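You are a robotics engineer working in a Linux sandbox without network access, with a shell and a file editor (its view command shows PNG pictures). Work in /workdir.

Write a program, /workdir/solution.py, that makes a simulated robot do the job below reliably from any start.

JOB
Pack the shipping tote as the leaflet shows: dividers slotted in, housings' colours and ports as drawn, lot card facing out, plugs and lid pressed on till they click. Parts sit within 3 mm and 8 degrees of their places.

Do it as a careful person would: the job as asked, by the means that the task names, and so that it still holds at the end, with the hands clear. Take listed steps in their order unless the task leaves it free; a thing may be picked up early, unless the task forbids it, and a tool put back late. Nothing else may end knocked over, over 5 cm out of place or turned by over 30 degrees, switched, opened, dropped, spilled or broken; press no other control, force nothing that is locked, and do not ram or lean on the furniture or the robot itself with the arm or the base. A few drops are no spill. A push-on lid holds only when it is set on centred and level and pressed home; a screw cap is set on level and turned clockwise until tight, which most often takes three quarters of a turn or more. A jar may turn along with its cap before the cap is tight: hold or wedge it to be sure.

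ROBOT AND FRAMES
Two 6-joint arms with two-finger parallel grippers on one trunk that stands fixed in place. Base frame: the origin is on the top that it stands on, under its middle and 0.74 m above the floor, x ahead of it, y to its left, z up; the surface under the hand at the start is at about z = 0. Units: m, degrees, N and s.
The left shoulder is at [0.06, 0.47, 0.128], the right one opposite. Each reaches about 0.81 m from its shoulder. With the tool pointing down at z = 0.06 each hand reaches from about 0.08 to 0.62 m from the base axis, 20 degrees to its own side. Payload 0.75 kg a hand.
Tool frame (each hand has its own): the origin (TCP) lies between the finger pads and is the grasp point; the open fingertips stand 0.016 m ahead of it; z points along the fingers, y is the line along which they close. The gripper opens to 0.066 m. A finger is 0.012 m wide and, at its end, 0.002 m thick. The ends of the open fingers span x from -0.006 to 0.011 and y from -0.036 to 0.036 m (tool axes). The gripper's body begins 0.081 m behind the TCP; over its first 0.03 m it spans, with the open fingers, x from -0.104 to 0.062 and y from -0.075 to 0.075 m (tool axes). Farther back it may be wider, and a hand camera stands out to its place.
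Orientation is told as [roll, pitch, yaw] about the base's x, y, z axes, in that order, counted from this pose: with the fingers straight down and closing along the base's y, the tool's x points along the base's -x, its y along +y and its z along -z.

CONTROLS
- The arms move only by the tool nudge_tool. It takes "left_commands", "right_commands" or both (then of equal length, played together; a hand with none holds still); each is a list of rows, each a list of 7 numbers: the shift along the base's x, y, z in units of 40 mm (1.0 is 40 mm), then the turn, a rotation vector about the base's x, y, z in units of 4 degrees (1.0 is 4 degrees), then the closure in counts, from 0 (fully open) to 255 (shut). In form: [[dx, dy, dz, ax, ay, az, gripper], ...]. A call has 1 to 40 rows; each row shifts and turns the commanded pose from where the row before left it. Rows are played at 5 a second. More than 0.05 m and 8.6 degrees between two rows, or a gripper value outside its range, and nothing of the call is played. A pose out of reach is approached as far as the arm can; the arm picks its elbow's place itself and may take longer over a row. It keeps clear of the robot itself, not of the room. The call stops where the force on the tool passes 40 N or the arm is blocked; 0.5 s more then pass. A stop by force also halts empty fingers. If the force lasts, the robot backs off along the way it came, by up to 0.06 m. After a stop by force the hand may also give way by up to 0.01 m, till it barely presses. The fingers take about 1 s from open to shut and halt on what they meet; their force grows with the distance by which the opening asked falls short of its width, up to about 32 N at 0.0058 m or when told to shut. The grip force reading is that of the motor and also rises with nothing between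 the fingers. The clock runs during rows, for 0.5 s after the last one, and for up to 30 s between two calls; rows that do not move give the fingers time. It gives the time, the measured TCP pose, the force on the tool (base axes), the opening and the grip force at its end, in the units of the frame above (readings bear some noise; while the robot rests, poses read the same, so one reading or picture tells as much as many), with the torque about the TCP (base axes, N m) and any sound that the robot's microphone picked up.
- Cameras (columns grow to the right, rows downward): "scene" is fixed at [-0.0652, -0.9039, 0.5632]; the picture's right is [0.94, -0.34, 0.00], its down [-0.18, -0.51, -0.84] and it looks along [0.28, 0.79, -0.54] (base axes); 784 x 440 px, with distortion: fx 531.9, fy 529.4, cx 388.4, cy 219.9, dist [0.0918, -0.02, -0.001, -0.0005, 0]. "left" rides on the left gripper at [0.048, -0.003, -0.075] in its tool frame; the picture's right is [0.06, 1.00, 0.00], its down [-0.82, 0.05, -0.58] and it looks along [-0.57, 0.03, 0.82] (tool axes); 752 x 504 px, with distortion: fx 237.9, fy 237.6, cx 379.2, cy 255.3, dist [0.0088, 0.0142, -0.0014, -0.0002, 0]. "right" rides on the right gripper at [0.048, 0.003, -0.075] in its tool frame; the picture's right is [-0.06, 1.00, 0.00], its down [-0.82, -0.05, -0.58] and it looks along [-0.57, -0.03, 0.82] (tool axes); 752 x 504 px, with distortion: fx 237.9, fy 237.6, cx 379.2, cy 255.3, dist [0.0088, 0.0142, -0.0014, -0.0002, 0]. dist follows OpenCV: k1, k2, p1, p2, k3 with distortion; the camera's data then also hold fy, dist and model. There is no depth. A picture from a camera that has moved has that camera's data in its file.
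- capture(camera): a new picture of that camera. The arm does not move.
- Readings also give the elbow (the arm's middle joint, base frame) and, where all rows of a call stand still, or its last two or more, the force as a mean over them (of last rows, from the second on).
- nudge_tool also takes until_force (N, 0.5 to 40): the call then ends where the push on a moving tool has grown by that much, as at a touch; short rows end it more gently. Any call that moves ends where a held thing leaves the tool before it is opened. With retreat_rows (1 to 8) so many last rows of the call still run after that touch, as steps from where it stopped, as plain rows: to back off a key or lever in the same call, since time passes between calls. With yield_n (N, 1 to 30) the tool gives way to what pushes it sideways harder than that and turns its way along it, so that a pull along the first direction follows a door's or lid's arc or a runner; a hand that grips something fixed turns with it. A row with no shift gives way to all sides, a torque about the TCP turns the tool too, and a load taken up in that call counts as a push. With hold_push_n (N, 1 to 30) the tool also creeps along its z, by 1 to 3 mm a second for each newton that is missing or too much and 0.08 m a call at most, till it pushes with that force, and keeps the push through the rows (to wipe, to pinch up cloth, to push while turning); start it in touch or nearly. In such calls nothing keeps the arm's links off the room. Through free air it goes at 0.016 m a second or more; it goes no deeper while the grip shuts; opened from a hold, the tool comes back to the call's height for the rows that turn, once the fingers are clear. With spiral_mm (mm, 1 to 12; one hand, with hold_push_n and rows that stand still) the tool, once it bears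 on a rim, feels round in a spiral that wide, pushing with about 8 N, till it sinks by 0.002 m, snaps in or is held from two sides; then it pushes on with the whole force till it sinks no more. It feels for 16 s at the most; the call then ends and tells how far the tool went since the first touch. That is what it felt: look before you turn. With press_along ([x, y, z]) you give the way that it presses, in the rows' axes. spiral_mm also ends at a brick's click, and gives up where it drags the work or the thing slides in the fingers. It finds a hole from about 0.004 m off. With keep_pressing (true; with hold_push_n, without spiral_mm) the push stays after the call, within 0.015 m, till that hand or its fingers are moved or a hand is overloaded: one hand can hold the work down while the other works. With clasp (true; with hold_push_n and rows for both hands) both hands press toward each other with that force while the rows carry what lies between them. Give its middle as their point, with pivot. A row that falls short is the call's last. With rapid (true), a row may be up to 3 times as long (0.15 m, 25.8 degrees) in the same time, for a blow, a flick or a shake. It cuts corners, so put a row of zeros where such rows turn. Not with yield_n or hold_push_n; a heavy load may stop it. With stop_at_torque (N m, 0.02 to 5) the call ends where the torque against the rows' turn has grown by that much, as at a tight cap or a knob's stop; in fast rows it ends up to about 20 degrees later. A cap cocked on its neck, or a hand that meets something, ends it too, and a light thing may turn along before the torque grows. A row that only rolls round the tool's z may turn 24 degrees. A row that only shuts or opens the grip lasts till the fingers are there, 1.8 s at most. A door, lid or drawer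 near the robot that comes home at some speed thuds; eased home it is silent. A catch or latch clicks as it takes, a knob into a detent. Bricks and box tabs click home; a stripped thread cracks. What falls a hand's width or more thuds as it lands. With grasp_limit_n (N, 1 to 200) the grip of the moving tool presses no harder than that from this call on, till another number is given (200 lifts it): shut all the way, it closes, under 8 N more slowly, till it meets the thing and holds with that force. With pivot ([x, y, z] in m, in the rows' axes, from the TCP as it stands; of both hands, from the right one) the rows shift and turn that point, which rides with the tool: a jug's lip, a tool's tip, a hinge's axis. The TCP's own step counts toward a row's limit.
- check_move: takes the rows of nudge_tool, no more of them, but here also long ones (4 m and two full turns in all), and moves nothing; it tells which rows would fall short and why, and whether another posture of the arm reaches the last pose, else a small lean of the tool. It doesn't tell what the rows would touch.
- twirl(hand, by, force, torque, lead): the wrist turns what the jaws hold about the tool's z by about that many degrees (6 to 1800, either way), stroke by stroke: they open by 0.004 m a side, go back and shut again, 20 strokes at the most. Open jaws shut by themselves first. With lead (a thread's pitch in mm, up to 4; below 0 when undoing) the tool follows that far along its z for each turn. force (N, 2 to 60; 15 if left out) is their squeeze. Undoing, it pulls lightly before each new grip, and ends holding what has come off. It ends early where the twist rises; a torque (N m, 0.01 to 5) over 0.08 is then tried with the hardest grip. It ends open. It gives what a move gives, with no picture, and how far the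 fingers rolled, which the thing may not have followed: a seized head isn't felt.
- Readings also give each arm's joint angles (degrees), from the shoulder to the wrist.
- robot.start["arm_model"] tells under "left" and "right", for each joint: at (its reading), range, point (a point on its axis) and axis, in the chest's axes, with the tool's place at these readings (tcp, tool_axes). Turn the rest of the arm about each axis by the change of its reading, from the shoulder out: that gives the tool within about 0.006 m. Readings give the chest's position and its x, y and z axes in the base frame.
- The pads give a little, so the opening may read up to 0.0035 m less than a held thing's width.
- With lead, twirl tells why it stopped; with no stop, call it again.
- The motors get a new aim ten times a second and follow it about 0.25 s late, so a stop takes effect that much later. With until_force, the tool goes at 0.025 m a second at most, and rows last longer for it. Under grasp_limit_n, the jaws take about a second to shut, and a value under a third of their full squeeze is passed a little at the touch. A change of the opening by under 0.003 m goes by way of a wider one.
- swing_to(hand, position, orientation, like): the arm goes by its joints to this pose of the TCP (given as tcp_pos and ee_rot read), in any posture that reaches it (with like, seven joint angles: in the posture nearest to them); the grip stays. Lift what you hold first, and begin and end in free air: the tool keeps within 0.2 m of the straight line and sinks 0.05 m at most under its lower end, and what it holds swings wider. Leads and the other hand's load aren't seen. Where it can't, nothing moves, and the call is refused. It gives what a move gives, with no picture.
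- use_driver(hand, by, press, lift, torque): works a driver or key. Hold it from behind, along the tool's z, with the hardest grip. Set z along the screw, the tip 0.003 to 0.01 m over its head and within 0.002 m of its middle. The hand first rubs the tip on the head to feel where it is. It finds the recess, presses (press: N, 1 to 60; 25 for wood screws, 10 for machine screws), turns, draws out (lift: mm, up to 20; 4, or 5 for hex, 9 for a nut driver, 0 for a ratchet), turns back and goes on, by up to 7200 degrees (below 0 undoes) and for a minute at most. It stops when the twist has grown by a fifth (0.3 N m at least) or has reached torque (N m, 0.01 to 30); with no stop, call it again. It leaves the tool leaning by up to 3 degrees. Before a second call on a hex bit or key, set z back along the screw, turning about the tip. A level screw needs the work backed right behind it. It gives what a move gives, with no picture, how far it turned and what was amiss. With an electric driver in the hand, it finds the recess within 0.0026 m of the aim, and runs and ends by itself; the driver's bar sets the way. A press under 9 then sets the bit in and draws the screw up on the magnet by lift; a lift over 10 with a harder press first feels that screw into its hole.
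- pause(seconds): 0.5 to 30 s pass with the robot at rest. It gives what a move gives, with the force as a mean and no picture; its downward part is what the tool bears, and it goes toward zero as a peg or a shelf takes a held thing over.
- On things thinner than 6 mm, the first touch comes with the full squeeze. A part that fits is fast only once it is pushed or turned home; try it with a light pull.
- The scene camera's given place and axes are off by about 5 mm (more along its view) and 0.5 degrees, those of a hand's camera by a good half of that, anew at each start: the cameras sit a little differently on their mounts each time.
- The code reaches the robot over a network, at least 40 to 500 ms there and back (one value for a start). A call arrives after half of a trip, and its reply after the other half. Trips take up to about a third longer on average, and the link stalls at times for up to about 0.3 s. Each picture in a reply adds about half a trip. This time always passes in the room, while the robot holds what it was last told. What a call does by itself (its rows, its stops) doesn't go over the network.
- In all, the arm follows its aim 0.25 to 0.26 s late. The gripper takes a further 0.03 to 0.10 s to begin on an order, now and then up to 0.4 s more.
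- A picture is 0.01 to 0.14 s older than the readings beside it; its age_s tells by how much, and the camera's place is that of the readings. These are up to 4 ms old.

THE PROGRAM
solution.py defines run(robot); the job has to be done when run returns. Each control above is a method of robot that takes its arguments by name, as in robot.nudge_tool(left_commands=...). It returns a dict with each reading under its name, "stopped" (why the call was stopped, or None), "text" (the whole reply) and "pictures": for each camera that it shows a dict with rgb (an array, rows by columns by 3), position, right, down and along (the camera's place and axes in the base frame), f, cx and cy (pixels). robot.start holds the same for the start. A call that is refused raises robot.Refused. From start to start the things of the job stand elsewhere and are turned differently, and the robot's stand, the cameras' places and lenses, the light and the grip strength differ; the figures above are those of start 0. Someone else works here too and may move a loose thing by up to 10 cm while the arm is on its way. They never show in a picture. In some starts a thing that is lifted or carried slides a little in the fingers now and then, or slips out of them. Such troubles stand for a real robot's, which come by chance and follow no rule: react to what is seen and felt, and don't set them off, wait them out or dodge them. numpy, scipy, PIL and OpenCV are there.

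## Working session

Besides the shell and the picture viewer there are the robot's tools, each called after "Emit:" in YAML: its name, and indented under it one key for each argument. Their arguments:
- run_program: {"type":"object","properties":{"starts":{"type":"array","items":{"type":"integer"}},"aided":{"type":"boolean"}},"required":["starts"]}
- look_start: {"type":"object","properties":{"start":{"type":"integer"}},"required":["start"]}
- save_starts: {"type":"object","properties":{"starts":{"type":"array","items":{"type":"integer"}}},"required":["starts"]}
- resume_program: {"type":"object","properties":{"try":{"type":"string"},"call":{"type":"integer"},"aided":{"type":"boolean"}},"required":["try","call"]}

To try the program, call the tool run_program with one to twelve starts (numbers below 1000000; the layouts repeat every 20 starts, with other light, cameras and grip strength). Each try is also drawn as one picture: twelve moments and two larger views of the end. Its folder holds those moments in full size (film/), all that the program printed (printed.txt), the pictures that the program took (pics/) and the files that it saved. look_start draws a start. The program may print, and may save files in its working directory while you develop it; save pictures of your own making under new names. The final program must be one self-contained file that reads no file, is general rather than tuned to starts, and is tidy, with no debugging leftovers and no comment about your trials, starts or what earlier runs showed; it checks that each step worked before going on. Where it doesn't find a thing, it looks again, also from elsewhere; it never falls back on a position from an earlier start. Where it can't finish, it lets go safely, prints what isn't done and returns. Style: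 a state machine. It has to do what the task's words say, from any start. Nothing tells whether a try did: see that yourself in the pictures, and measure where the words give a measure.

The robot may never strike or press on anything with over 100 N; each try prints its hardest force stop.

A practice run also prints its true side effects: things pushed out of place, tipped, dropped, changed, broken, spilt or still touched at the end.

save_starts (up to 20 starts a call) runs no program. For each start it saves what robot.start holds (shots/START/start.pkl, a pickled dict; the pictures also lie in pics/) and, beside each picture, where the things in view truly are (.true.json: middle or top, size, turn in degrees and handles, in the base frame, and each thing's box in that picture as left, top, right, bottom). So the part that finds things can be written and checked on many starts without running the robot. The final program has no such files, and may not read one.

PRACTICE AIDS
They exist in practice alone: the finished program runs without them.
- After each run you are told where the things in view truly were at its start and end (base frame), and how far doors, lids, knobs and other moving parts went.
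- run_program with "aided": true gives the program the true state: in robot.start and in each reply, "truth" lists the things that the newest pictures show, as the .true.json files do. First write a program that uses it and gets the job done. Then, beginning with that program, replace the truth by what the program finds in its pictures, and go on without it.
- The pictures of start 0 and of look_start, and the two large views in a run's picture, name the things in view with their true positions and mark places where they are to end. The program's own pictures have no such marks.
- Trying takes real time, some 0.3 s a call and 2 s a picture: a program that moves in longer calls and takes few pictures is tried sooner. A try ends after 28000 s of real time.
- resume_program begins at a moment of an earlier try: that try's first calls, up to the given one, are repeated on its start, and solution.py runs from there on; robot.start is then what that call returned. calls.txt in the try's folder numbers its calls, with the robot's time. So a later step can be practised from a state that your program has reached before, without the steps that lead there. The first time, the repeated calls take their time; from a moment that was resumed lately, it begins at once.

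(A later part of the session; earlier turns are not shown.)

View /workdir/v/m.png

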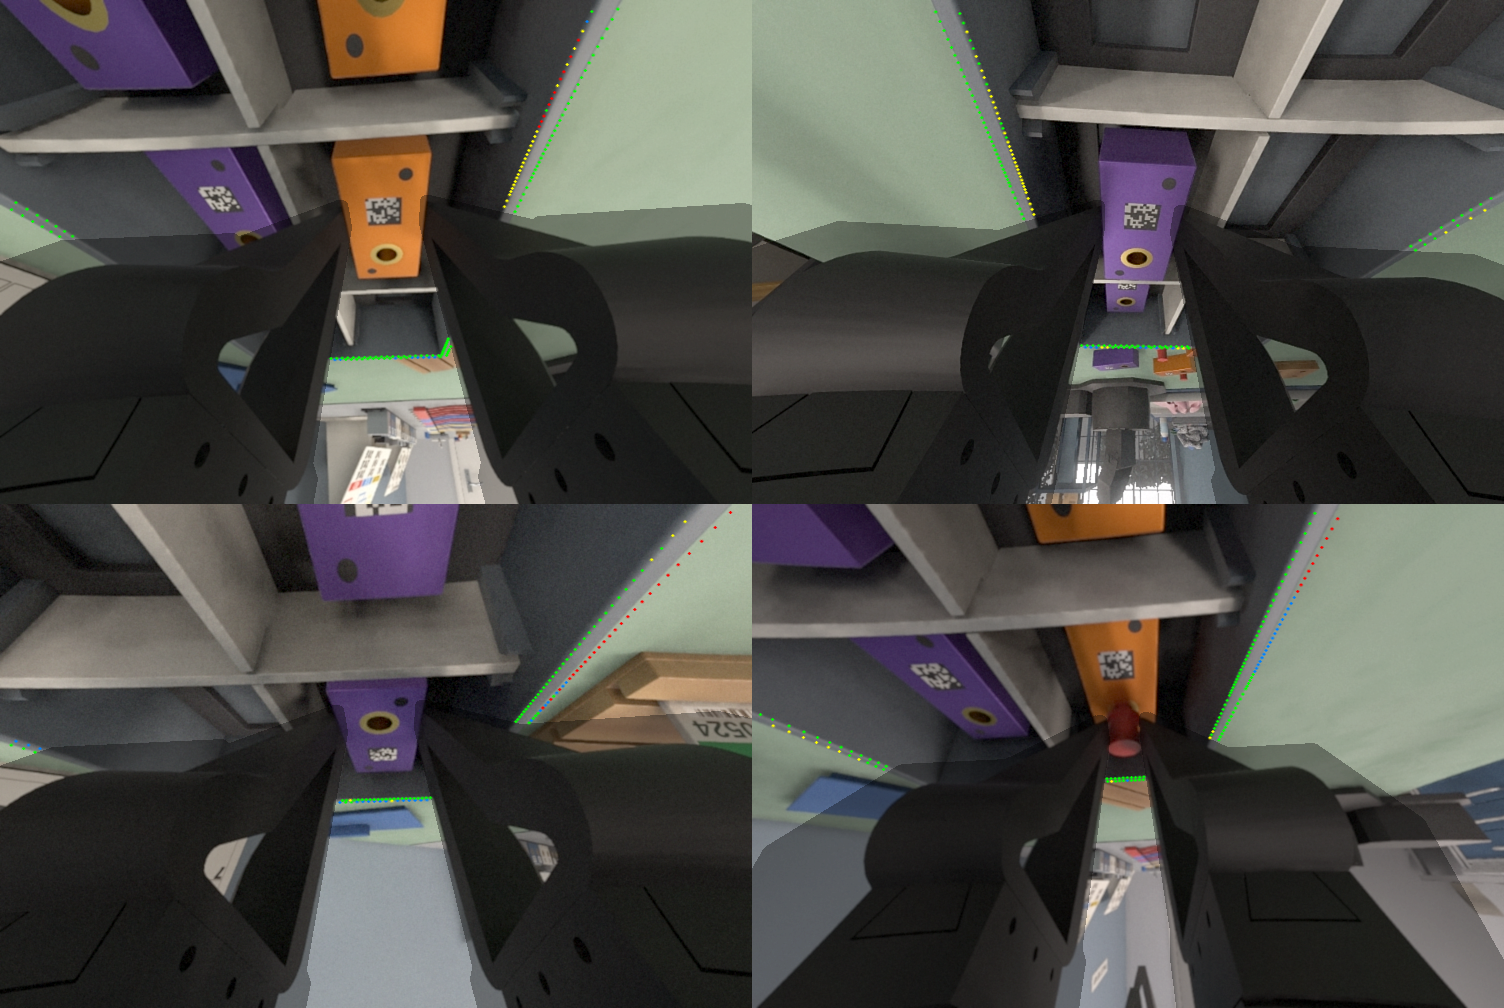

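```bash
cd /workdir && cat > dev/k2.py <<'P'
"true minus estimated offset of the held part when seat() has settled"
import sys;sys.path.insert(0,'/workdir/dev')
from rp import *
kinds=sys.argv[1]
for run in sys.argv[2:]:
    m=loadrun(run);m.KEEP=lambda k:False;L=recs(run);out=[]
    f=m.Handler.seat
    def seat(h,arm,goal,place,*a,**k):
        n=m.G['r'].n
        if place.shape.name[:4] in kinds:
            T=L[n][2].get('truth',[]);held=arm.held.within(arm.tool);sc=h.scene
            to=[t for t in T if 'shipping tote' in t['name'] and 'lid' not in t['name']]
            mid=m.apply(held.pose,(0,0,.011 if place.shape is not m.PLUG else .0105))
            c=[t for t in T if place.shape.name.split()[-1] in t['name']]
            if to and c:
                t=min(c,key=lambda t:m.length(np.array(t['centre'])-mid));to=to[0]
                yaw=to['yaw']*m.DEG;h0=m.heading(sc.tote);yaw+=np.round((h0-yaw)/(np.pi/2))*np.pi/2
                TT=m.standing(*to['centre'][:2],yaw)@m.shift(0,.0089)
                tr=m.apply(m.inverse(TT),np.array(t['centre']));es=m.apply(m.inverse(sc.tote),mid)
                d=(tr-es)*1e3;out.append('%d%s:%.1f,%.1f,%.1f'%(n,arm.name[0],*d))
        return f(h,arm,goal,place,*a,**k)
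    m.Handler.seat=seat
    replay(m,run)
    print(run,*out)
P
python3 -c "
import sys;sys.path.insert(0,'dev')
from rp import *
L=recs('021_start15');print(L[300][2]['truth'][:2])"
(python3 dev/k2.py purporan 021_start15 021_start14 021_start9 021_start12 > /tmp/a.txt &  python3 dev/k2.py purporan 021_start10 021_start11 021_start16 021_start18 > /tmp/b.txt; wait; cat /tmp/a.txt /tmp/b.txt)
```

```text
[{'name': 'shipping tote', 'centre': [0.293, 0.068, 0.025], 'size': [0.232, 0.154, 0.05], 'yaw': -95.0, 'tilt': 0, 'foot_top_z': [0.0, 0.05]}, {'name': 'long divider', 'centre': [0.302, 0.068, 0.025], 'size': [0.222, 0.003, 0.032], 'yaw': -95.0, 'tilt': 2, 'foot_top_z': [0.009, 0.041]}]
021_start15 173r:0.1,-0.5,0.0 220l:1.0,-1.0,0.1 248r:-0.5,-0.2,-0.4 258r:-1.4,-0.0,-0.6 269r:2.8,-0.7,-0.4 279r:1.5,-0.3,-1.2 290r:-0.8,0.2,-0.6 309r:0.8,0.6,-0.7 320r:1.1,-0.2,-1.3 329r:-0.4,0.2,-1.1 338r:-1.8,-0.7,-0.8 350r:-6.6,-0.3,-1.2 383l:-0.0,-0.8,0.1 411r:-0.4,-0.4,-0.1 431r:-0.8,-1.1,-0.1 472l:0.2,0.1,0.4
021_start14 164r:0.9,-0.2,0.4 185r:1.5,-0.2,0.1 207r:0.8,-0.2,0.4 231r:-0.1,0.2,0.5 261r:-0.2,-0.1,0.5 287r:-0.6,-0.9,-0.6 300r:-0.2,-0.7,0.2 310r:-0.3,-0.7,-0.5 319r:0.2,-3.1,-0.1
021_start9 178r:0.1,-1.2,0.3 200r:-0.1,0.1,0.1 208r:-0.2,0.5,-0.5 220r:0.6,0.2,-0.1 232r:-0.3,-0.6,-1.1 271l:-0.2,0.1,0.1 296r:0.2,-0.5,-0.6 318r:-1.6,-0.3,-1.1 364l:0.1,-0.6,-0.0
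021_start12 180r:-0.6,-0.2,0.4 205r:0.1,-1.0,0.4 236r:0.5,-0.0,0.5 259r:0.0,0.4,-0.2 266r:0.4,-0.5,-0.1 276r:-1.1,-0.8,-0.1 304r:0.9,0.3,-0.1 331l:-0.0,-0.2,0.1
021_start10 181r:0.3,-1.2,-0.3 205r:-0.1,-0.8,-0.4 233l:-0.4,-0.5,0.0 256r:-0.1,-0.8,-0.3 284r:-0.1,0.2,-0.2 292r:-0.6,0.4,-0.2 336l:0.3,-1.1,-0.8
021_start11 178l:-0.0,-1.2,0.5 202r:-0.0,-0.4,-0.2 246l:0.6,-0.1,0.5 271r:-0.5,-0.1,-0.3
021_start16 195r:0.7,0.2,-1.0 220l:1.0,0.2,-0.4 237l:1.1,0.4,0.4 251l:-0.3,-0.7,-0.4 274l:0.1,0.1,-0.1 311l:-0.7,0.1,-0.2 329l:-0.1,0.0,-0.6 344l:0.6,0.3,-0.5
021_start18 215r:-0.2,0.4,-0.7 248r:-0.3,-0.4,-0.1 348r:2.9,0.1,-1.1 387r:1.0,0.2,-0.3
```

```bash
cd /workdir && ./st purporan 021_start15 021_start14 021_start9 021_start12 021_start16 021_start10 | cut -c1-130; ./lg 021_start15 238 257 110
```

```text
15:184 l0 T 11 1.1,-0.5,3.2/-1 1.0,-0.5,3.2/-0 0.5,-0.6,1.8/-0 -0.4,0.0,-0.9/7P
15:227 l0 T 7 -0.1,0.8,7.7/-1 -0.9,-0.9,3.3/2 -1.7,-1.3,-0.2/-0 -1.4,-0.8,-0.6/6P
15:256 l30 F 8 -1.2,1.2,7.4/-0 0.3,0.6,6.8/-1 -0.0,0.9,7.4/-1 -0.5,-0.0,6.1/6
15:267 l30 F 9 -1.3,-1.6,9.0/1 -1.2,-1.4,8.7/1 -1.7,-1.7,7.8/5 -1.8,-2.6,6.2/10
15:277 l30 F 8 -1.5,-0.1,10.9/4 -0.8,-2.2,7.8/2 -1.2,-2.8,6.2/10 -2.2,-2.0,5.1/6P
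15:393 l0 T 10 -0.2,0.9,9.2/-2 -0.7,1.3,5.1/0 -1.6,-0.1,0.8/0 -1.1,0.1,0.3/5P
15:416 l0 T 5 -0.4,0.1,9.8/-0 0.6,-0.7,4.0/3 1.0,-1.3,0.6/0 1.0,-1.3,0.5/3P
15:436 l0 T 5 -0.6,0.6,7.8/1 0.5,-0.5,2.7/-1 1.4,-0.5,0.3/0 1.3,-0.4,0.3/4P
15:478 l0 T 6 1.0,-0.5,9.1/-1 -1.3,-0.9,3.6/2 -1.4,-0.6,1.2/3 -1.4,-0.4,0.6/2P
14:170 l0 T 6 0.3,0.7,2.7/0 0.1,0.9,2.5/1 -0.0,1.0,2.1/0 -0.4,0.9,-0.9/9P
14:190 l0 T 5 -0.7,-0.5,8.4/-1 0.3,0.2,3.8/1 -0.1,1.5,1.0/1 -0.0,1.3,-0.2/6P
14:216 l0 T 9 -0.5,-0.8,8.4/-2 0.1,0.5,3.0/-0 -0.2,-0.4,2.4/1 -0.2,0.0,-0.6/4P
14:242 l0 T 11 0.3,-1.0,5.5/-1 0.5,-0.0,3.0/2 0.4,0.2,0.4/1 0.4,0.2,0.3/4P
14:269 l0 T 8 -0.3,-0.7,7.6/-2 0.4,-0.4,5.4/-1 0.1,-0.7,2.3/-1 -0.9,-2.4,-0.7/10P
14:298 l15 F 11 0.7,-0.7,6.5/-0 1.0,-0.1,3.7/2 0.8,0.8,2.1/5 0.7,0.7,2.1/7P
14:308 l15 F 8 -0.6,-0.6,9.0/-1 0.2,1.2,4.5/3 -0.2,0.6,4.2/6 -0.2,0.7,4.2/9
14:317 l15 F 7 -0.8,1.4,4.0/1 -0.1,1.1,3.6/5 -0.1,1.1,3.6/6 1.1,1.2,2.0/5P
9:184 l0 T 6 -0.2,-0.3,8.2/0 0.0,-0.2,3.5/1 0.1,-0.3,0.3/0 -0.0,-0.2,0.2/4P
9:206 l15 F 6 -1.3,0.1,9.6/0 -0.8,-0.9,4.7/2 -0.8,-1.1,4.3/5 -0.7,-1.0,4.2/7
9:218 l15 F 10 -1.3,-0.3,9.4/-2 -0.6,0.2,5.3/-1 -0.9,0.2,4.6/1 -0.6,-0.2,2.8/4
9:230 l15 F 10 -1.3,0.8,6.6/0 -1.4,0.2,5.5/4 -1.3,0.2,5.4/7 0.1,-0.2,2.6/3P
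9:279 l0 T 8 0.3,0.4,3.0/0 0.5,-0.1,2.6/0 -0.0,-0.8,1.2/-0 0.3,-0.1,-0.2/6P
9:303 l0 T 7 -0.1,0.6,7.6/-1 2.2,0.0,3.9/3 2.3,-0.7,0.6/2 2.2,-0.7,0.6/4P
9:323 l0 T 5 -0.2,-0.0,11.4/1 -0.6,0.0,9.1/0 0.9,-0.4,0.6/0 0.7,-0.4,0.6/4P
9:369 l0 T 5 0.9,-0.5,8.7/0 0.3,0.2,7.2/-1 -1.1,-0.3,2.1/1 0.2,0.8,-0.1/10P
12:186 l0 T 6 1.9,-0.5,2.7/2 1.8,-0.5,2.6/1 2.2,-0.3,0.6/0 0.7,-0.3,-0.2/5P
12:216 l0 T 11 -0.9,-0.2,4.0/-1 -1.0,-0.1,2.9/-0 -0.4,-0.4,0.7/-0 0.4,-0.3,-0.6/5P
12:244 l15 T 8 -0.6,0.6,8.4/-2 -0.5,0.5,6.1/-0 0.5,0.0,1.6/-0 -0.2,-0.5,0.0/6P
12:264 l0 F 5 -1.0,0.2,9.9/0 3.1,-0.1,4.8/4 3.0,-0.2,4.7/6 2.8,-0.0,4.0/8
12:274 l0 F 8 -0.6,0.3,9.1/0 0.8,0.1,3.5/3 0.6,0.1,3.4/3 0.5,0.1,3.1/5
12:286 l0 T 10 -0.3,-0.9,8.4/-2 0.6,-1.6,5.0/0 1.8,-0.3,0.8/1 1.6,-0.4,0.7/3P
12:313 l0 T 9 -0.3,0.3,6.8/-3 -0.7,0.1,7.9/-2 0.0,-0.1,2.3/-0 -1.2,0.7,0.2/8P
12:339 l15 T 8 0.9,0.5,8.1/-0 0.5,0.1,3.9/-1 -0.5,0.0,1.6/3 -0.5,0.0,1.5/2P
16:201 l0 T 6 0.4,0.7,8.0/0 0.0,0.1,3.7/-0 -0.9,-0.0,1.2/2 -0.8,-0.0,1.2/4P
16:228 l15 F 8 -0.4,-0.5,8.4/0 -1.4,-0.7,3.9/1 -1.3,-0.7,3.8/4 -1.3,-0.8,3.5/12
16:242 l15 F 5 -0.7,-0.7,7.9/0 0.0,-0.2,3.9/4 -0.1,-0.3,3.7/5 -0.6,-0.4,2.8/12
16:258 l15 F 7 -0.8,0.3,6.7/-1 -0.6,-0.5,9.2/-3 0.7,-1.0,3.7/2 0.6,-1.0,3.6/7
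10:188 l0 T 7 -0.0,0.5,8.1/-0 0.9,-0.2,3.7/2 1.4,-0.7,0.4/0 1.0,-0.1,-0.4/8P
10:214 l15 T 9 0.3,0.8,10.3/-1 -1.0,0.4,7.2/-0 0.2,-0.1,2.4/-0 -1.8,1.6,0.6/6P
10:239 l15 T 6 0.6,0.0,7.9/-2 -1.3,0.5,3.8/1 -2.1,0.1,1.5/1 -2.3,-0.4,-0.2/3P
10:266 l0 T 10 1.2,-0.9,6.1/-0 1.7,-1.1,4.2/5 1.3,-0.8,1.0/1 1.1,-0.9,0.3/5P
10:290 l0 F 6 -0.2,0.6,9.4/-2 -1.0,2.0,8.2/-1 -0.8,1.2,5.8/-0 -0.1,0.5,3.0/0
10:301 l0 T 9 0.6,-0.4,3.2/1 1.0,-0.8,3.0/-1 0.9,-0.9,1.8/-0 -0.2,-0.0,0.6/3P
10:343 l0 T 7 -0.8,-0.1,3.3/-0 -1.1,-0.2,2.7/1 -1.5,-0.2,0.9/1 -1.6,-0.3,0.5/4P
243 grip 27.2
245 at [ 5.6 -1.2 65.1 -0.4 -3.4 0.5] F [-2. -2.4 -0.3] w27.2 
246 tote right 0.94 172 [ 0.1 0.1 -0. 0. -0.1 0.1]
246 held right 0.96 92 [ 0.1 -0.1 0.1 -0.2 -1.1 0.2] 
247 at [-3.9 0. 10. 0.1 0.2 -0.3] F [-0.8 0.5 1.5] w27.2 
248 tote right 0.75 86 [ 0. 0. -0.1 -0.1 0.1 -0.1]
248 held right 1.00 97 [ 0. -0. 0.2 -0. 0. -0.1] 
249 at [-4.1 -1.2 8.6 0.6 0.5 0.2] F [ 0.3 3.2 -1.3] w27.2 
250 at [-1. -2.8 7.6 -0.1 -0.3 0.4] F [-0.2 4. -2.5] w27.2 
251 at [-0.7 -1.8 7.3 0.3 -0.4 0.2] F [-1. 2.1 -1.2] w27.2 
252 at [-1.2 1.2 7.4 0.9 -0.2 -0.1] F [-1.2 4.6 -0.3] w27.2 
253 at [ 0.3 0.6 6.8 0.8 -0.5 -0.1] F [ 0.1 2.7 -1.2] w27.2 
254 at [-0. 0.9 7.4 0.2 -0.3 -0.2] F [-0.5 1.1 -0.8] w27.2 
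255 at [-0.5 -0. 6.1 0.4 -0.1 -0.1] F [-1.9 -1.7 6.2] w27.2 
256 at [-3.3 1.5 7.3 0.4 0.6 -0.7] F [-1.4 -0.8 0. ] w27.2 
256 SEAT False {'feel': False}
257 at [-2. 4. 11.4 0.3 0.4 -0.4] F [ 0.6 1. -2.2] w27.2 
```

```bash
cd /workdir && cat > dev/k3.py <<'P'
"true offset of the held housing in the tote during failed seats, and the finger's clearance"
import sys;sys.path.insert(0,'/workdir/dev')
from rp import *
for run in sys.argv[1:]:
    m=loadrun(run);m.KEEP=lambda k:False;L=recs(run)
    f=m.Handler.seat;pl=m.Arm._play;cur={}
    def play(arm,*a,**k):
        r=pl(arm,*a,**k)
        if cur and arm.held:
            n=m.G['r'].n;T=L[n][2].get('truth',[]);sc=m.G['p'].scene;place=cur['place'];held=arm.held.within(arm.tool)
            to=[t for t in T if t['name']=='shipping tote'];c=[t for t in T if 'housing' in t['name']]
            if to and c:
                t=min(c,key=lambda t:m.length(np.array(t['centre'])-held.middle));to=to[0]
                yaw=to['yaw']*m.DEG;h0=m.heading(sc.tote);yaw+=np.round((h0-yaw)/(np.pi/2))*np.pi/2
                TT=m.standing(*to['centre'][:2],h0 if abs(h0-yaw)<.6*m.DEG else yaw)@m.shift(0,.0089)
                tr=m.apply(m.inverse(TT@place.pose),np.array(t['centre']))*1e3;es=m.apply(m.inverse(sc.tote@place.pose),held.middle)*1e3
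                near=m.nearby(sc.tote_solids(),held.middle,.3)
                cur['o'].append('   %d est %.1f,%.1f,%.1f true %.1f,%.1f,%.0f yaw%d tilt%d F%.0f fing %.0f hand %.0f'%(n,*es[:2],es[2]-11,*tr[:2],tr[2]-11,(t['yaw']-to['yaw']+90)%180-90,t['tilt'],arm.force[2],1e3*m.clearance(m.apply(arm.tool,m.finger_points(arm.opening)),near),1e3*m.clearance(m.apply(arm.tool,m.HAND_POINTS),near)))
        return r
    def seat(h,arm,goal,place,*a,**k):
        if 'housing' in place.shape.name: cur.update(place=place,o=[])
        r=f(h,arm,goal,place,*a,**k)
        if cur and not r and not k['feel']: print(run);print('\n'.join(cur['o'][-4:-1]))
        cur.clear();return r
    m.Handler.seat=seat;m.Arm._play=play
    replay(m,run,340)
P
(python3 dev/k3.py 021_start15 021_start14 021_start9 > /tmp/a.txt &  python3 dev/k3.py 021_start10 021_start12 021_start16 > /tmp/b.txt; wait; cat /tmp/a.txt /tmp/b.txt)
```

```text
021_start15
   253 est 0.2,0.5,6.8 true -1.1,-1.7,7 yaw-1 tilt1 F-1 fing -0 hand 33
   254 est -0.1,0.8,7.4 true -1.1,-1.7,7 yaw-1 tilt1 F-1 fing -1 hand 33
   255 est -0.6,-0.1,6.1 true -1.8,-2.9,6 yaw-1 tilt1 F6 fing -2 hand 31
021_start15
   264 est -1.2,-1.5,8.7 true -2.5,-2.0,8 yaw0 tilt1 F1 fing 1 hand 33
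   265 est -1.7,-1.8,7.8 true -3.1,-3.2,7 yaw1 tilt1 F5 fing -0 hand 32
   266 est -1.9,-2.7,6.2 true -2.8,-4.2,6 yaw1 tilt1 F10 fing -1 hand 31
021_start15
   315 est -1.9,-1.4,6.9 true -1.6,-2.9,6 yaw0 tilt1 F5 fing -0 hand 30
   316 est -1.2,-0.8,6.7 true -0.6,-2.8,6 yaw0 tilt0 F5 fing -1 hand 31
   317 est -1.3,-0.6,6.8 true 0.3,-3.8,6 yaw-1 tilt1 F10 fing -1 hand 31
021_start15
   324 est -1.2,-0.9,10.7 true -0.5,-0.9,10 yaw0 tilt1 F3 fing 1 hand 32
   325 est -1.3,-1.2,9.7 true -1.5,-1.9,9 yaw0 tilt1 F6 fing 1 hand 32
   326 est -1.8,-1.7,7.3 true -1.4,-2.9,6 yaw0 tilt1 F9 fing -0 hand 29
021_start14
   295 est 0.9,0.0,3.7 true 0.2,-1.3,4 yaw0 tilt1 F2 fing 0 hand 43
   296 est 0.7,0.8,2.1 true -0.6,-0.1,2 yaw0 tilt1 F5 fing 1 hand 41
   297 est 0.5,0.8,2.1 true -0.6,-0.1,2 yaw0 tilt1 F7 fing 1 hand 41
021_start14
   305 est 0.2,0.9,4.5 true -0.6,-0.1,4 yaw0 tilt1 F3 fing -0 hand 44
   306 est -0.2,0.4,4.2 true -0.6,-0.1,4 yaw0 tilt1 F6 fing -0 hand 45
   307 est -0.1,0.5,4.2 true -0.6,-0.1,4 yaw0 tilt1 F9 fing -0 hand 44
021_start9
   203 est -0.6,-0.8,4.7 true -1.7,-0.9,4 yaw0 tilt1 F2 fing -0 hand 52
   204 est -0.6,-1.0,4.3 true -1.7,-0.9,4 yaw1 tilt1 F5 fing 0 hand 52
   205 est -0.6,-0.9,4.2 true -1.7,-0.9,4 yaw1 tilt1 F7 fing 0 hand 52
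021_start9
   215 est -0.6,0.1,5.3 true -0.7,0.2,5 yaw0 tilt0 F-1 fing 1 hand 54
   216 est -0.9,0.1,4.6 true -0.7,0.2,4 yaw0 tilt0 F1 fing 0 hand 53
   217 est -0.6,-0.2,2.8 true -0.6,-0.8,2 yaw0 tilt0 F4 fing 0 hand 52
021_start10
   287 est -0.9,1.9,8.2 true -1.1,2.0,8 yaw0 tilt1 F-1 fing 6 hand 62
   288 est -0.7,1.1,5.8 true -1.5,1.1,5 yaw0 tilt1 F-0 fing 4 hand 60
   289 est -0.0,0.5,3.0 true -0.6,0.7,3 yaw0 tilt1 F0 fing 2 hand 57
021_start12
   261 est 2.9,-0.0,4.8 true 2.2,0.2,5 yaw0 tilt1 F4 fing 3 hand 61
   262 est 2.8,-0.1,4.7 true 2.2,0.2,4 yaw0 tilt1 F6 fing 3 hand 61
   263 est 2.6,0.0,4.0 true 2.2,0.2,4 yaw0 tilt2 F8 fing 3 hand 60
021_start12
   271 est 0.6,0.0,3.5 true 1.2,0.0,3 yaw0 tilt2 F3 fing 2 hand 59
   272 est 0.4,-0.0,3.4 true 1.2,0.0,3 yaw0 tilt2 F3 fing 2 hand 59
   273 est 0.3,-0.0,3.1 true 1.2,0.0,3 yaw0 tilt2 F5 fing 2 hand 58
021_start16
   225 est -1.4,-0.6,3.9 true -0.8,-1.1,4 yaw-1 tilt1 F1 fing 1 hand 41
   226 est -1.4,-0.6,3.8 true -0.8,-1.1,4 yaw-1 tilt1 F4 fing 0 hand 41
   227 est -1.4,-0.7,3.5 true -0.8,-1.1,3 yaw-1 tilt1 F12 fing 0 hand 41
021_start16
   239 est 0.0,-0.2,3.9 true 1.1,0.3,4 yaw0 tilt1 F4 fing 1 hand 41
   240 est -0.2,-0.4,3.7 true 1.3,-0.7,3 yaw0 tilt1 F5 fing 1 hand 41
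   241 est -0.6,-0.5,2.8 true 1.3,-0.7,2 yaw0 tilt1 F12 fing 0 hand 40
021_start16
   255 est -0.6,-0.4,9.2 true -0.4,-1.1,9 yaw0 tilt1 F-3 fing 2 hand 45
   256 est 0.7,-0.9,3.7 true 0.6,-0.9,4 yaw0 tilt1 F2 fing 1 hand 41
   257 est 0.6,-1.0,3.6 true 0.6,-0.9,4 yaw0 tilt1 F7 fing 1 hand 41
021_start16
   278 est -0.5,-0.5,7.2 true -0.4,-1.1,8 yaw0 tilt1 F0 fing 2 hand 43
   279 est -1.2,-0.5,3.4 true -0.4,-1.1,4 yaw0 tilt1 F6 fing 0 hand 40
   280 est -1.3,-0.5,3.3 true -0.4,-1.1,4 yaw0 tilt1 F6 fing 0 hand 40
021_start16
   317 est -0.3,0.5,9.3 true -0.6,0.9,10 yaw0 tilt1 F-3 fing 2 hand 46
   318 est 1.5,0.6,4.6 true 1.5,0.3,5 yaw0 tilt1 F2 fing 1 hand 42
   319 est 1.1,-0.3,3.3 true 0.6,0.1,4 yaw1 tilt1 F7 fing 0 hand 41
021_start16
   332 est -0.1,-0.5,9.6 true -0.4,-0.1,10 yaw1 tilt1 F-2 fing 3 hand 46
   333 est -0.1,-0.3,5.0 true -0.4,-0.1,5 yaw1 tilt1 F1 fing 2 hand 42
   334 est -0.5,-0.5,3.4 true -1.3,-0.3,4 yaw1 tilt1 F6 fing 1 hand 41
```

```bash
cd /workdir && sed -i 's/SHAPE_DOUBT = 0.4/SHAPE_DOUBT = 0.5/' src/30_vision.py && ./lg 021_start14 632 668 110 | grep -v remember | head -40; ./lg 021_start15 803 830 110 | tail -32; rm -f v/m.png; python3 - <<'P'
import sys;sys.path.insert(0,'dev')
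from rp import *
for run,a,b in (('021_start14',638,645),('021_start15',815,830)):
    L=recs(run);print([(n,L[n][1]['camera']) for n in range(a,b) if L[n][0]=='capture'])
P
```

```text
635 grip 17.2
637 at [-0.3 0.1 67.8 0.3 -1.3 0.2] F [-0.9 4.1 -1.9] w17.2 
639 tote right 0.80 155 [-0.9 -0.4 0.4 -0.1 0. 0. ]
639 held right 0.74 121 [ 0.8 0.4 0.2 0.3 0.4 -0.2] 
640 held left 0.66 52 [-0.4 -0.2 0. -0.2 -0.3 0.2] 
641 at [-2. 1.2 14.9 0.2 0.3 -0. ] F [ 0. -1.4 0.5] w17.2 
642 tote right FAIL 0.65 112
642 tote right FAIL 0.66 114
642 tote right FAIL 0.64 104
642 held right 1.00 119 [-0.9 -0.4 0.5 0.1 0.1 -0. ] 
643 held left 0.63 49 [-0.7 -0. 0.2 -0.1 -0.2 0.1] 
643 PRINT insert: the tote is not where it was
646 tote left FAIL 0.00 0
646 tote left FAIL 0.00 0
646 tote left FAIL 0.00 0
649 tote right 0.96 361 [ 1.1 0.8 -0.8 0.1 -0.1 0.1]
649 NOTE carry INSERT l 0.1
651 at [ 1.8 -3.8 53.9 -1.7 -0.5 0.3] F [-0.8 3. -1.6] w17.2 
653 tote right 0.74 128 [-0.8 -1. 0.1 -0.1 0. 0. ]
653 held right 0.71 115 [ 1. 0.7 -0.8 0.1 0.2 -0.2] FAIL
654 held left 0.63 50 [ 0.1 -0. 0.2 -0.1 0.1 0.1] 
655 at [-0.7 2.2 14.3 0.2 0.3 -0.3] F [-0.6 -0.8 0.7] w17.2 
656 tote right FAIL 0.59 85
656 tote right FAIL 0.57 83
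656 tote right FAIL 0.57 83
656 held right 0.98 114 [ 0.1 -0.1 -0.1 0.2 0. 0.3] 
657 held left 0.62 50 [ 0.6 -0. 0.2 -0. 0.3 -0. ] 
657 PRINT insert: the tote is not where it was
660 tote left FAIL 0.00 0
660 tote left FAIL 0.00 0
660 tote left FAIL 0.00 0
663 tote right 0.96 338 [ 2. -1.1 -1.1 0.1 -0.1 0.2]
663 NOTE carry INSERT l 0.1
665 at [-0.6 -2.9 55.3 -1.4 -0.3 0.2] F [-1. 3.2 -2.9] w17.2 
667 tote right 0.82 142 [-1.4 0.7 0. -0. -0. -0.2]
667 held right 0.71 113 [ 1.2 0.7 -0.8 0. 0.2 -0.6] 
668 held left 0.62 50 [-0.6 -0.1 -0.2 -0.3 -0.4 0.2] 
803 tote right 0.85 198 [-0.6 0.4 0.3 0. 0. -0.2]
803 held right 0.84 154 [ 0.4 -1. -1.6 0.5 0.1 0.1] 
804 held left 0.95 72 [ 0. 0.4 1.2 0.7 0. -0.1] 
805 at [-0.9 -0. 14. -0.2 -0.2 -0.1] F [-0.4 0.1 0. ] w17.3 
806 tote right 0.90 166 [ 0.3 -0.3 -0.4 0. -0.1 -0.1]
806 held right 0.94 150 [ 0. 0.5 -0.1 -1.1 -0.2 0.2] 
807 held left 1.00 77 [ 0. 0.3 0.3 0.3 0. -0.1] 
808 at [-0.9 -0.2 10.3 -0.4 0.2 0.1] F [-0.7 0.8 -1.8] w17.3 
809 at [-0.1 -0.1 10. -0.3 0.1 -0.2] F [-0.4 0.5 -0.7] w17.3 
810 at [-0.5 0.4 4.8 -0.3 0.5 -0.2] F [-1.4 -0.6 -0.1] w17.3 
811 at [-0. 0.5 4.4 -0.3 0.4 -0.1] F [-0.5 -0.4 -0.5] w17.3 
812 TEXT ['heard: snap']
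812 at [ 3.3 1.1 0. 0.3 -1.1 -0.1] F [-3.3 6.1 22.8] w17.3 {'push': 25, }
813 at [ 5.3 1.6 0.1 0.3 -1.4 -0.1] F [-1.9 2.9 -5.7] w17.3 
813 SEAT True {'feel': False}
817 tote left FAIL 0.10 19
817 tote left FAIL 0.10 18
817 tote left FAIL 0.10 19
820 tote left FAIL 0.13 31
820 tote left FAIL 0.13 31
820 tote left FAIL 0.12 29
823 tote right FAIL 0.40 117
823 tote right FAIL 0.38 110
823 tote right FAIL 0.37 107
826 tote left FAIL 0.40 174
826 tote left FAIL 0.40 172
826 tote left FAIL 0.40 173
829 tote right FAIL 0.49 218
829 tote right FAIL 0.47 212
829 tote right FAIL 0.47 211
829 CHECK False [0. 0. 0. 0. 0. 0.]
[(639, 'right'), (640, 'left'), (642, 'right'), (643, 'left')]
[(817, 'left'), (820, 'left'), (823, 'right'), (826, 'left'), (829, 'right')]
```

```bash
cd /workdir && python3 build.py - && cat > dev/k4.py <<'P'
"saves the arguments of the tote and lid fits at some calls"
import sys;sys.path.insert(0,'/workdir/dev')
from rp import *
run=sys.argv[1];ns=list(map(int,sys.argv[2:]))
m=loadrun(run);m.KEEP=lambda k:False;old=m.View.fit;done=set();ims=[]
def g(v,edges,guess,cov,screens=(),*a,**k):
    r=old(v,edges,guess,cov,screens,*a,**k)
    for sh in (m.TOTE,m.LID):
        if v.n in ns and edges is sh.edges and (v.n,sh) not in done:
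            done.add((v.n,sh));t=m.Thing(sh,r.pose);t.screens=screens;cv2.imwrite('v/k_%s_%d_%s.png'%(run[-2:],v.n,sh.name),zoom(m,v,[t],500,6))
    return r
m.View.fit=g;replay(m,run,max(ns))
P
rm -f v/k_*; python3 dev/k4.py 021_start14 639 640 642 & python3 dev/k4.py 021_start15 820 823 829; wait; python3 - <<'P'
import sys,glob;sys.path.insert(0,'dev')
from rp import *
F=sorted(glob.glob('v/k_*'));mont([cv2.imread(f)[60:440] for f in F],3,'v/m.png',1,[f[4:-4] for f in F])
P
```

```text
(no output)
```

View /workdir/v/m.png

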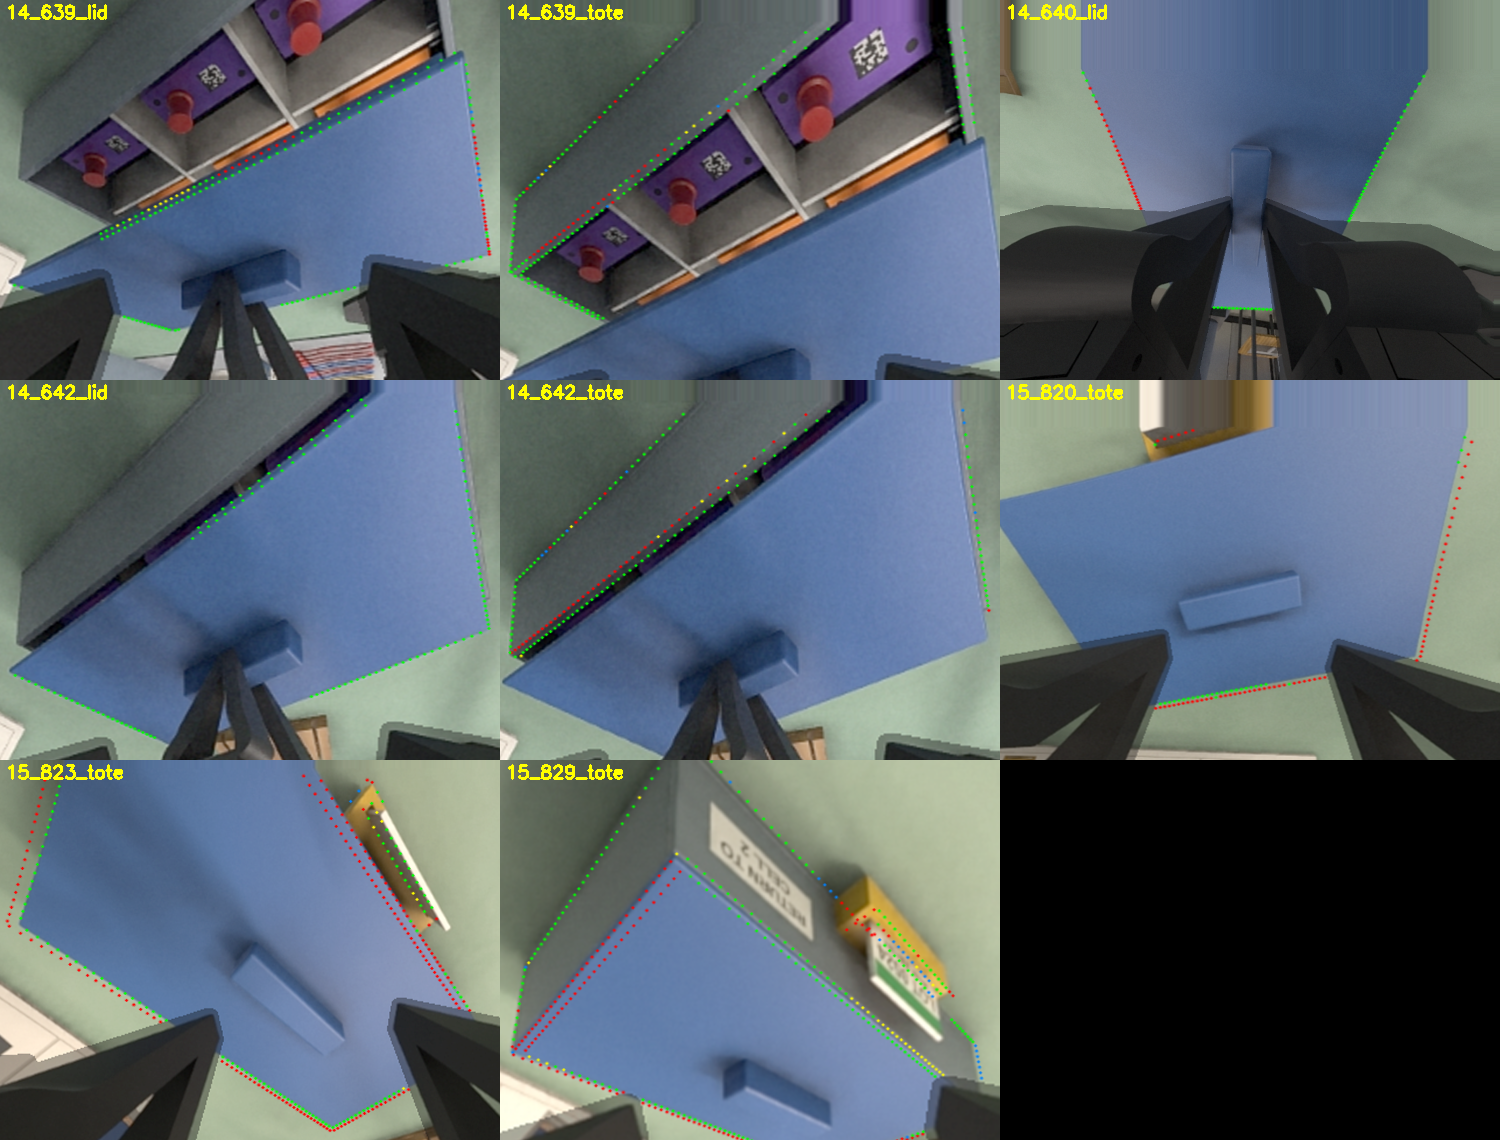

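```bash
cd /workdir && ./st plug 021_start15 021_start14 021_start9 021_start12 021_start10 | cut -c1-120; ./lt 021_start15 795 797 card | tail -1 | cut -c1-200;  ./ev 021_start9 021_start10 021_start12 | cut -c1-1500
```

```text
15:501 l0 T 6 0.4,0.0,4.4/1 0.5,0.0,4.2/3 0.7,-0.3,2.6/5 -1.6,1.2,-2.2/16P
15:528 l15 T 8 -0.2,0.6,5.3/3 -0.0,0.8,3.8/5 -0.0,0.7,3.3/6 2.4,1.7,-0.4/15P
15:549 l0 T 5 0.5,-0.0,3.7/4 0.5,0.1,3.6/5 0.3,0.2,2.7/8 -0.4,0.7,-0.7/16P
15:577 l15 F 9 0.1,0.7,9.7/-0 0.9,-0.8,6.1/1 0.9,-1.1,4.4/5 1.0,-0.9,3.6/6
15:586 l15 F 7 -5.2,1.6,10.8/1 -3.9,2.4,10.2/0 -3.7,0.7,8.2/4 -3.9,0.7,6.5/8
15:595 l15 T 2 -8.3,2.6,3.6/2P
15:629 l15 F 7 -0.5,-0.7,8.4/0 -0.9,-0.8,6.5/1 -0.4,-1.0,4.5/2 -0.4,-1.0,4.3/2
15:635 l15 F 4 -0.9,0.3,12.5/1 -0.2,-0.6,6.2/2 0.2,-0.7,4.8/3
15:642 l15 T 2 -2.5,2.0,-1.6/1P
15:665 l30 F 6 -2.3,1.1,10.1/-0 -2.6,0.4,7.5/1 -2.0,1.1,4.9/2 -2.1,1.1,4.6/3
15:675 l30 F 8 -1.3,1.7,10.1/-0 -0.7,0.8,7.5/1 -0.4,0.7,5.0/5 -0.7,0.6,3.9/6
15:685 l30 T 2 -3.4,2.8,0.3/4P
14:348 l0 T 8 -0.4,-0.7,9.7/-1 0.4,0.2,5.0/4 0.5,0.3,3.0/6 -0.3,-1.7,-1.1/17P
14:376 l0 T 11 -0.1,0.9,5.9/1 -0.3,0.9,4.1/4 0.1,1.0,3.1/6 -1.4,-1.4,-0.8/17P
14:399 l0 F 7 1.0,-0.8,8.7/0 -0.2,-1.2,8.2/1 -0.5,-0.1,5.6/3 -0.5,0.3,4.2/6
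14:409 l0 F 8 -0.6,-0.5,10.4/1 0.3,2.3,5.5/1 0.7,2.0,4.3/4 0.6,1.8,3.8/5
14:421 l0 T 2 -0.5,-3.2,-0.7/5P
14:449 l0 F 10 -2.0,-0.5,9.0/-0 -1.3,0.2,5.3/1 -0.6,-0.1,4.7/5 -0.4,-0.1,3.6/5
14:457 l0 F 6 -3.7,-2.1,11.6/-1 -2.4,-1.7,10.0/0 -2.4,-1.7,8.3/4 -2.6,-1.8,6.5/7
14:467 l0 T 8 -0.5,-0.0,4.2/0 -0.7,-0.0,3.7/1 -0.7,-0.4,3.3/1 -1.8,-2.9,-0.2/17P
14:494 l0 T 8 -1.1,-0.7,6.7/1 -0.9,-0.5,4.0/5 -0.8,-0.7,3.4/6 -2.8,-2.0,-1.0/16P
14:538 l0 T 6 -0.5,-1.7,4.8/3 -0.3,-1.5,3.7/3 -0.4,-1.5,3.4/5 -0.9,1.4,-2.2/17P
9:395 l0 F 10 -1.5,0.7,9.3/1 -0.4,0.8,5.0/0 -0.2,1.0,4.4/3 -0.2,1.0,4.0/4
9:404 l0 T 7 0.8,-0.6,6.6/2 2.0,-1.1,4.5/5 0.8,-0.6,3.3/4 -0.6,0.4,-1.4/18P
9:428 l0 F 6 0.7,0.7,9.4/-0 0.7,0.5,5.5/2 0.8,0.2,4.4/3 0.9,0.4,3.5/4
9:434 l0 F 4 1.4,-0.1,6.8/-1 0.6,-0.0,5.1/-0 0.2,0.1,4.3/4
9:444 l0 T 8 1.2,-0.5,5.3/3 1.3,-0.4,4.0/5 1.3,-0.3,3.3/5 -0.2,-0.1,-1.2/17P
9:468 l15 F 5 -0.2,0.4,10.5/-0 0.3,-1.1,5.3/3 0.3,-0.8,4.7/4 0.3,-0.8,4.2/5
9:477 l15 F 7 -3.2,0.9,12.0/1 -2.4,0.6,10.2/2 -2.9,0.9,8.6/5 -2.9,0.7,6.8/7
9:485 l15 T 2 -4.6,2.1,-0.0/3P
9:511 l15 F 10 -3.3,1.2,10.4/-1 -1.3,0.8,5.0/2 -1.4,0.9,4.6/4 -1.8,1.2,4.2/4
9:523 l15 F 10 -1.3,-0.8,8.1/0 -0.8,-0.9,5.3/1 -0.6,-0.5,4.9/1 -0.6,0.7,4.1/4
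9:533 l15 T 2 -3.1,1.6,3.7/2P
9:562 l30 F 6 -0.3,1.4,9.0/-0 -1.1,0.8,7.7/1 -0.8,1.0,5.5/3 -0.9,1.0,4.9/4
9:573 l30 F 9 0.3,0.8,9.2/0 -1.6,2.2,8.8/0 -0.9,1.5,5.8/4 -0.9,1.6,4.8/5
9:595 l30 T 11 -0.8,0.7,8.0/6 -0.8,0.6,7.2/6 -0.6,0.6,4.2/8 1.6,0.2,0.3/5P
9:629 l30 F 6 0.1,0.0,9.1/1 0.0,0.0,6.9/2 -0.6,0.5,6.4/5 -0.4,0.7,5.1/7
9:637 l30 F 6 -2.9,4.1,13.1/1 -2.8,4.0,12.1/3 -4.0,4.0,11.1/4 -4.1,3.9,9.4/7
9:645 l30 T 2 -5.6,6.2,6.6/0P
12:362 l0 F 5 -1.5,0.4,10.5/1 0.8,0.3,5.1/2 0.5,0.5,3.6/5 0.6,0.5,3.5/6
12:370 l0 F 6 -2.8,0.1,10.6/0 -2.8,0.6,9.8/-1 -4.5,0.5,8.9/4 -4.4,0.6,7.5/7
12:380 l0 T 2 -5.0,0.1,3.8/5P
12:414 l0 F 5 -0.9,0.8,10.3/0 0.9,1.0,4.1/1 1.2,1.0,3.8/3 1.3,1.0,3.6/5
12:422 l0 T 6 -1.4,0.5,10.8/0 1.2,0.6,4.6/0 1.8,0.6,3.2/5 -4.8,0.6,-2.6/10P
12:445 l0 F 5 -1.2,-0.6,9.5/1 -0.4,-0.5,5.1/3 -0.3,-0.7,4.1/5 -0.2,-0.7,4.0/5
12:451 l0 F 4 -3.0,-0.1,13.1/0 -1.3,-0.5,9.6/1 -0.7,-0.6,7.3/6
12:460 l0 T 2 -1.6,-0.3,-0.7/6P
12:486 l0 F 10 -1.3,-0.7,11.7/-1 0.7,-0.6,5.0/0 0.7,-0.7,4.2/2 0.4,-0.2,3.8/1
12:494 l0 T 6 -1.7,-0.6,9.3/-0 -1.6,0.1,9.4/-1 -0.7,0.2,2.8/2 -4.9,0.7,-2.4/18P
12:521 l15 F 9 -1.8,-0.6,9.6/0 -2.0,-0.2,6.4/1 -1.3,-0.4,4.4/3 -1.3,-0.4,4.3/3
12:531 l15 F 8 -2.2,-0.2,8.1/-0 -1.4,-0.2,6.2/2 -1.5,-0.2,4.9/3 -1.6,-0.2,4.5/5
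12:541 l15 T 8 -1.0,-0.5,6.0/3 -0.9,-0.3,4.5/5 -1.2,-0.4,3.5/6 -3.8,-0.1,-0.5/16P
12:570 l15 F 10 0.3,1.2,8.0/1 0.1,1.2,5.3/5 0.0,1.1,4.8/4 0.0,1.1,4.6/5
12:578 l15 F 6 -0.7,1.1,13.8/0 0.7,1.1,9.7/2 0.8,0.9,9.2/4 0.0,0.7,8.9/8
12:588 l15 T 2 -5.1,1.0,4.5/2P
12:650 l0 F 9 2.5,2.1,9.9/3 1.9,1.8,10.3/-0 0.9,-0.4,6.5/4 1.0,-1.0,5.4/10
12:662 l0 F 10 2.3,1.5,9.6/-1 -0.1,-0.8,4.7/3 -0.3,-1.2,4.5/3 -0.4,-1.3,4.4/7
12:670 l0 F 2 -1.2,-5.2,-5.7/5P
12:737 l50 F 7 1.1,1.8,9.3/0 1.3,1.0,8.9/1 1.4,2.0,4.9/4 1.9,3.2,4.2/7
12:744 l50 F 5 1.9,-0.1,10.7/1 1.5,1.5,9.8/-0 0.3,1.6,7.0/4 0.0,3.6,5.4/8
12:756 l50 F 2 1.4,10.6,-14.0/3P
10:373 l0 T 11 -0.1,1.1,7.2/2 0.8,-0.0,3.7/4 0.5,0.3,2.8/4 -0.6,1.3,-1.5/17P
10:402 l0 T 9 0.1,0.4,7.4/1 -0.4,0.8,5.3/3 0.0,0.8,3.3/6 -1.1,2.0,-0.6/16P
10:430 l15 T 10 -1.1,0.7,6.3/-1 -2.1,1.7,4.9/0 -1.7,1.1,3.0/2 -4.7,4.8,-3.7/17P
10:500 l15 F 7 -1.8,0.6,10.4/-2 -0.5,0.6,7.1/1 2.0,-1.8,-2.0/-1 -3.3,2.9,-19.1/13P
10:510 l15 F 8 -0.8,0.3,11.0/-1 -0.6,1.5,6.4/0 0.2,1.1,0.9/0 -4.0,4.4,-17.8/14P
10:523 l15 F 11 0.0,-0.4,3.5/0 0.8,-0.9,3.3/-0 -4.9,4.2,-17.7/15P -1.2,2.6,-17.9/9P
10:589 l0 F 7 -0.7,0.6,8.7/1 -0.7,0.4,4.0/0 -0.9,-0.0,2.2/1 3.1,0.4,-17.5/21P
10:598 l0 F 7 -2.5,-0.4,10.5/-1 -0.0,0.3,10.8/-1 -0.1,0.3,3.2/2 4.5,1.1,-16.0/20P
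10:607 l0 F 7 -0.6,0.6,8.9/1 -1.4,0.6,3.2/0 3.4,1.0,-18.0/20P 5.8,1.8,-17.4/7P
797 measure left 1.00 78 [0.2 -0. 0.1 -0. 0. -0.1]
== 021_start9
| 50 longL c0.0 l0: s76 S ok shorL shorL purpR | 188 purpR c3.2 l15: s206 s218 s230 S ok | 245 purpR c5.9 l15 RELAY: h!255 purpL oranR oranR | 327 oranR c6.1 l30: [339 insert: the tote is not where it was] <343 carry SET_DOWN r 2.7> oranL | 373 plugR c0.1 l0: s395 S ok | 408 plugR c0.2 l0: s428 s434 S ok | 448 plugR c1.6 l15: s468 s477 S ok | 489 plugR c1.7 l15: s511 s523 S ok | 540 plugR c3.9 l30: s562 s573 [575 insert: the tote is not where it was] <579 carry INSERT r 3.7> p!582 p!584 S ok | 607 plugR c5.8 l30: s629 s637 S p!658 p!661 BAD661 EX670+ | 670 plugL c7.9 l40 RELAY FALLEN: h!682 | 689 plugR c8.3 l55 RELAY FALLEN: m!692 EX706- EX726- EX738- EX752- EX760- EX774- EX827- EX829- EX839- EX851- EX865- EX873- EX916- EX930- EX940- EX952- EX966- EX974- EX1019- [1019 No plug is to be found.] [1020 Not done: plug, lot card, lid]
== 021_start10
 longL shorL shorL purpR purpR purpL oranR | 270 oranR c1.6 l0: s290 S ok | 305 oranL c1.8 l0: [316 pick: the orange SLIP] EX324+ oranL plugR plugR | 406 plugR c1.0 l15: S p!434 BAD446 EX453+ | 453 plugL c8.2 l40 RELAY FALLEN: m!455 EX461+ | 461 plugL c9.4 l50 RELAY FALLEN: | 479 plugR c1.3 l15: p!491 p!493 s500 p!502 s510 p!512 s523 p!525 s532 p!534 s546 [546 insert: the plug does not go in] <550 carry INSERT r 2.5> [550 insert: there is no way to the tote] <552 carry INSERT r 2.6> [552 insert: there is no way to the tote] <554 carry INSERT r 2.6> [554 insert: there is no way to the tote] <556 carry INSERT r 2.6> [556 insert: there is no way to the tote] <558 carry INSERT r 2.6> [558 insert: there is no way to the tote] <560 carry SET_DOWN r 0.2> | 567 plugL c0.0 l0: p!580 p!582 s589 p!591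 s598 p!600 s607 p!609 s616 p!618 s629 [629 insert: the plug does not go in] <632 carry INSERT l 0.4> p!634 p!636 s643 p!645 s651 p!653 s661 p!663 s670 p!672 s679 [679 insert: the plug does not go in] <682 carry INSERT l 0.6> p!684 p!686 s695 p!697 s703 p!705 s712 p!714 s723 p!725 s735 [735 insert: the plug does not go in] [738 leave: the left arm was stopped: stopped in row ] [738 Not done: plug, plug, plug, plug, lot card, lid]
== 021_start12
 longL shorL shorL purpR purpR purpR | 248 oranR c2.5 l0: s264 s274 S ok oranR oranL | 343 plugR c0.0 l0: s362 s370 S ok | 393 plugR c0.0 l0: s414 S ok | 426 plugR c0.0 l0: s445 s451 p!453 S ok | 464 plugR c0.0 l0: s486 S ok | 498 plugR c1.2 l15: s521 s531 S ok | 545 plugR c1.8 l15: s570 p!572 s578 p!580 S BAD604 EX611+ | 611 plugL c8.6 l45 RELAY FALLEN: EX628+ | 628 plugL c0.1 l0: p!639 p!641 s650 p!652 s662 p!664 s670 p!672 s682 p!684 s690 [690 insert: the plug does not go in] <693 carry SET_DOWN l 0.5> h!695 | 699 plugL c0.0 l0: m!701 | 701 plugL c0.3 l5 RELAY FALLEN: | 717 plugL c10.7 l50 FALLEN: p!728 p!730 s737 p!739 s744 p!746 s756 p!758 s765 p!767 s773 [773 insert: the plug does not go in] <776 carry INSERT l 3.5> p!778 p!780 s787 p!789 s795 p!797 s804 p!806 s813 p!815 s822 [822 insert: the plug does not go in] <825 carry INSERT l 3.5> p!827 p!829 s835 p!837 s842 p!844 s852 p!854 s860 p!862 s867 [867 insert: the plug does not go in] <870 carry SET_DOWN l 1.8> [875 set_down: the left arm was stopped: stopped in r] <877 carry SET_DOWN l 1.8> [881 set_down: the plug SLIPers] EX890+ | 890 plugL c7.8 l45 FALLEN: EX905+ | 905 plugL c8.0 l45 FALLEN: EX921+ [922 Not done: plug, lot card, lid]
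```

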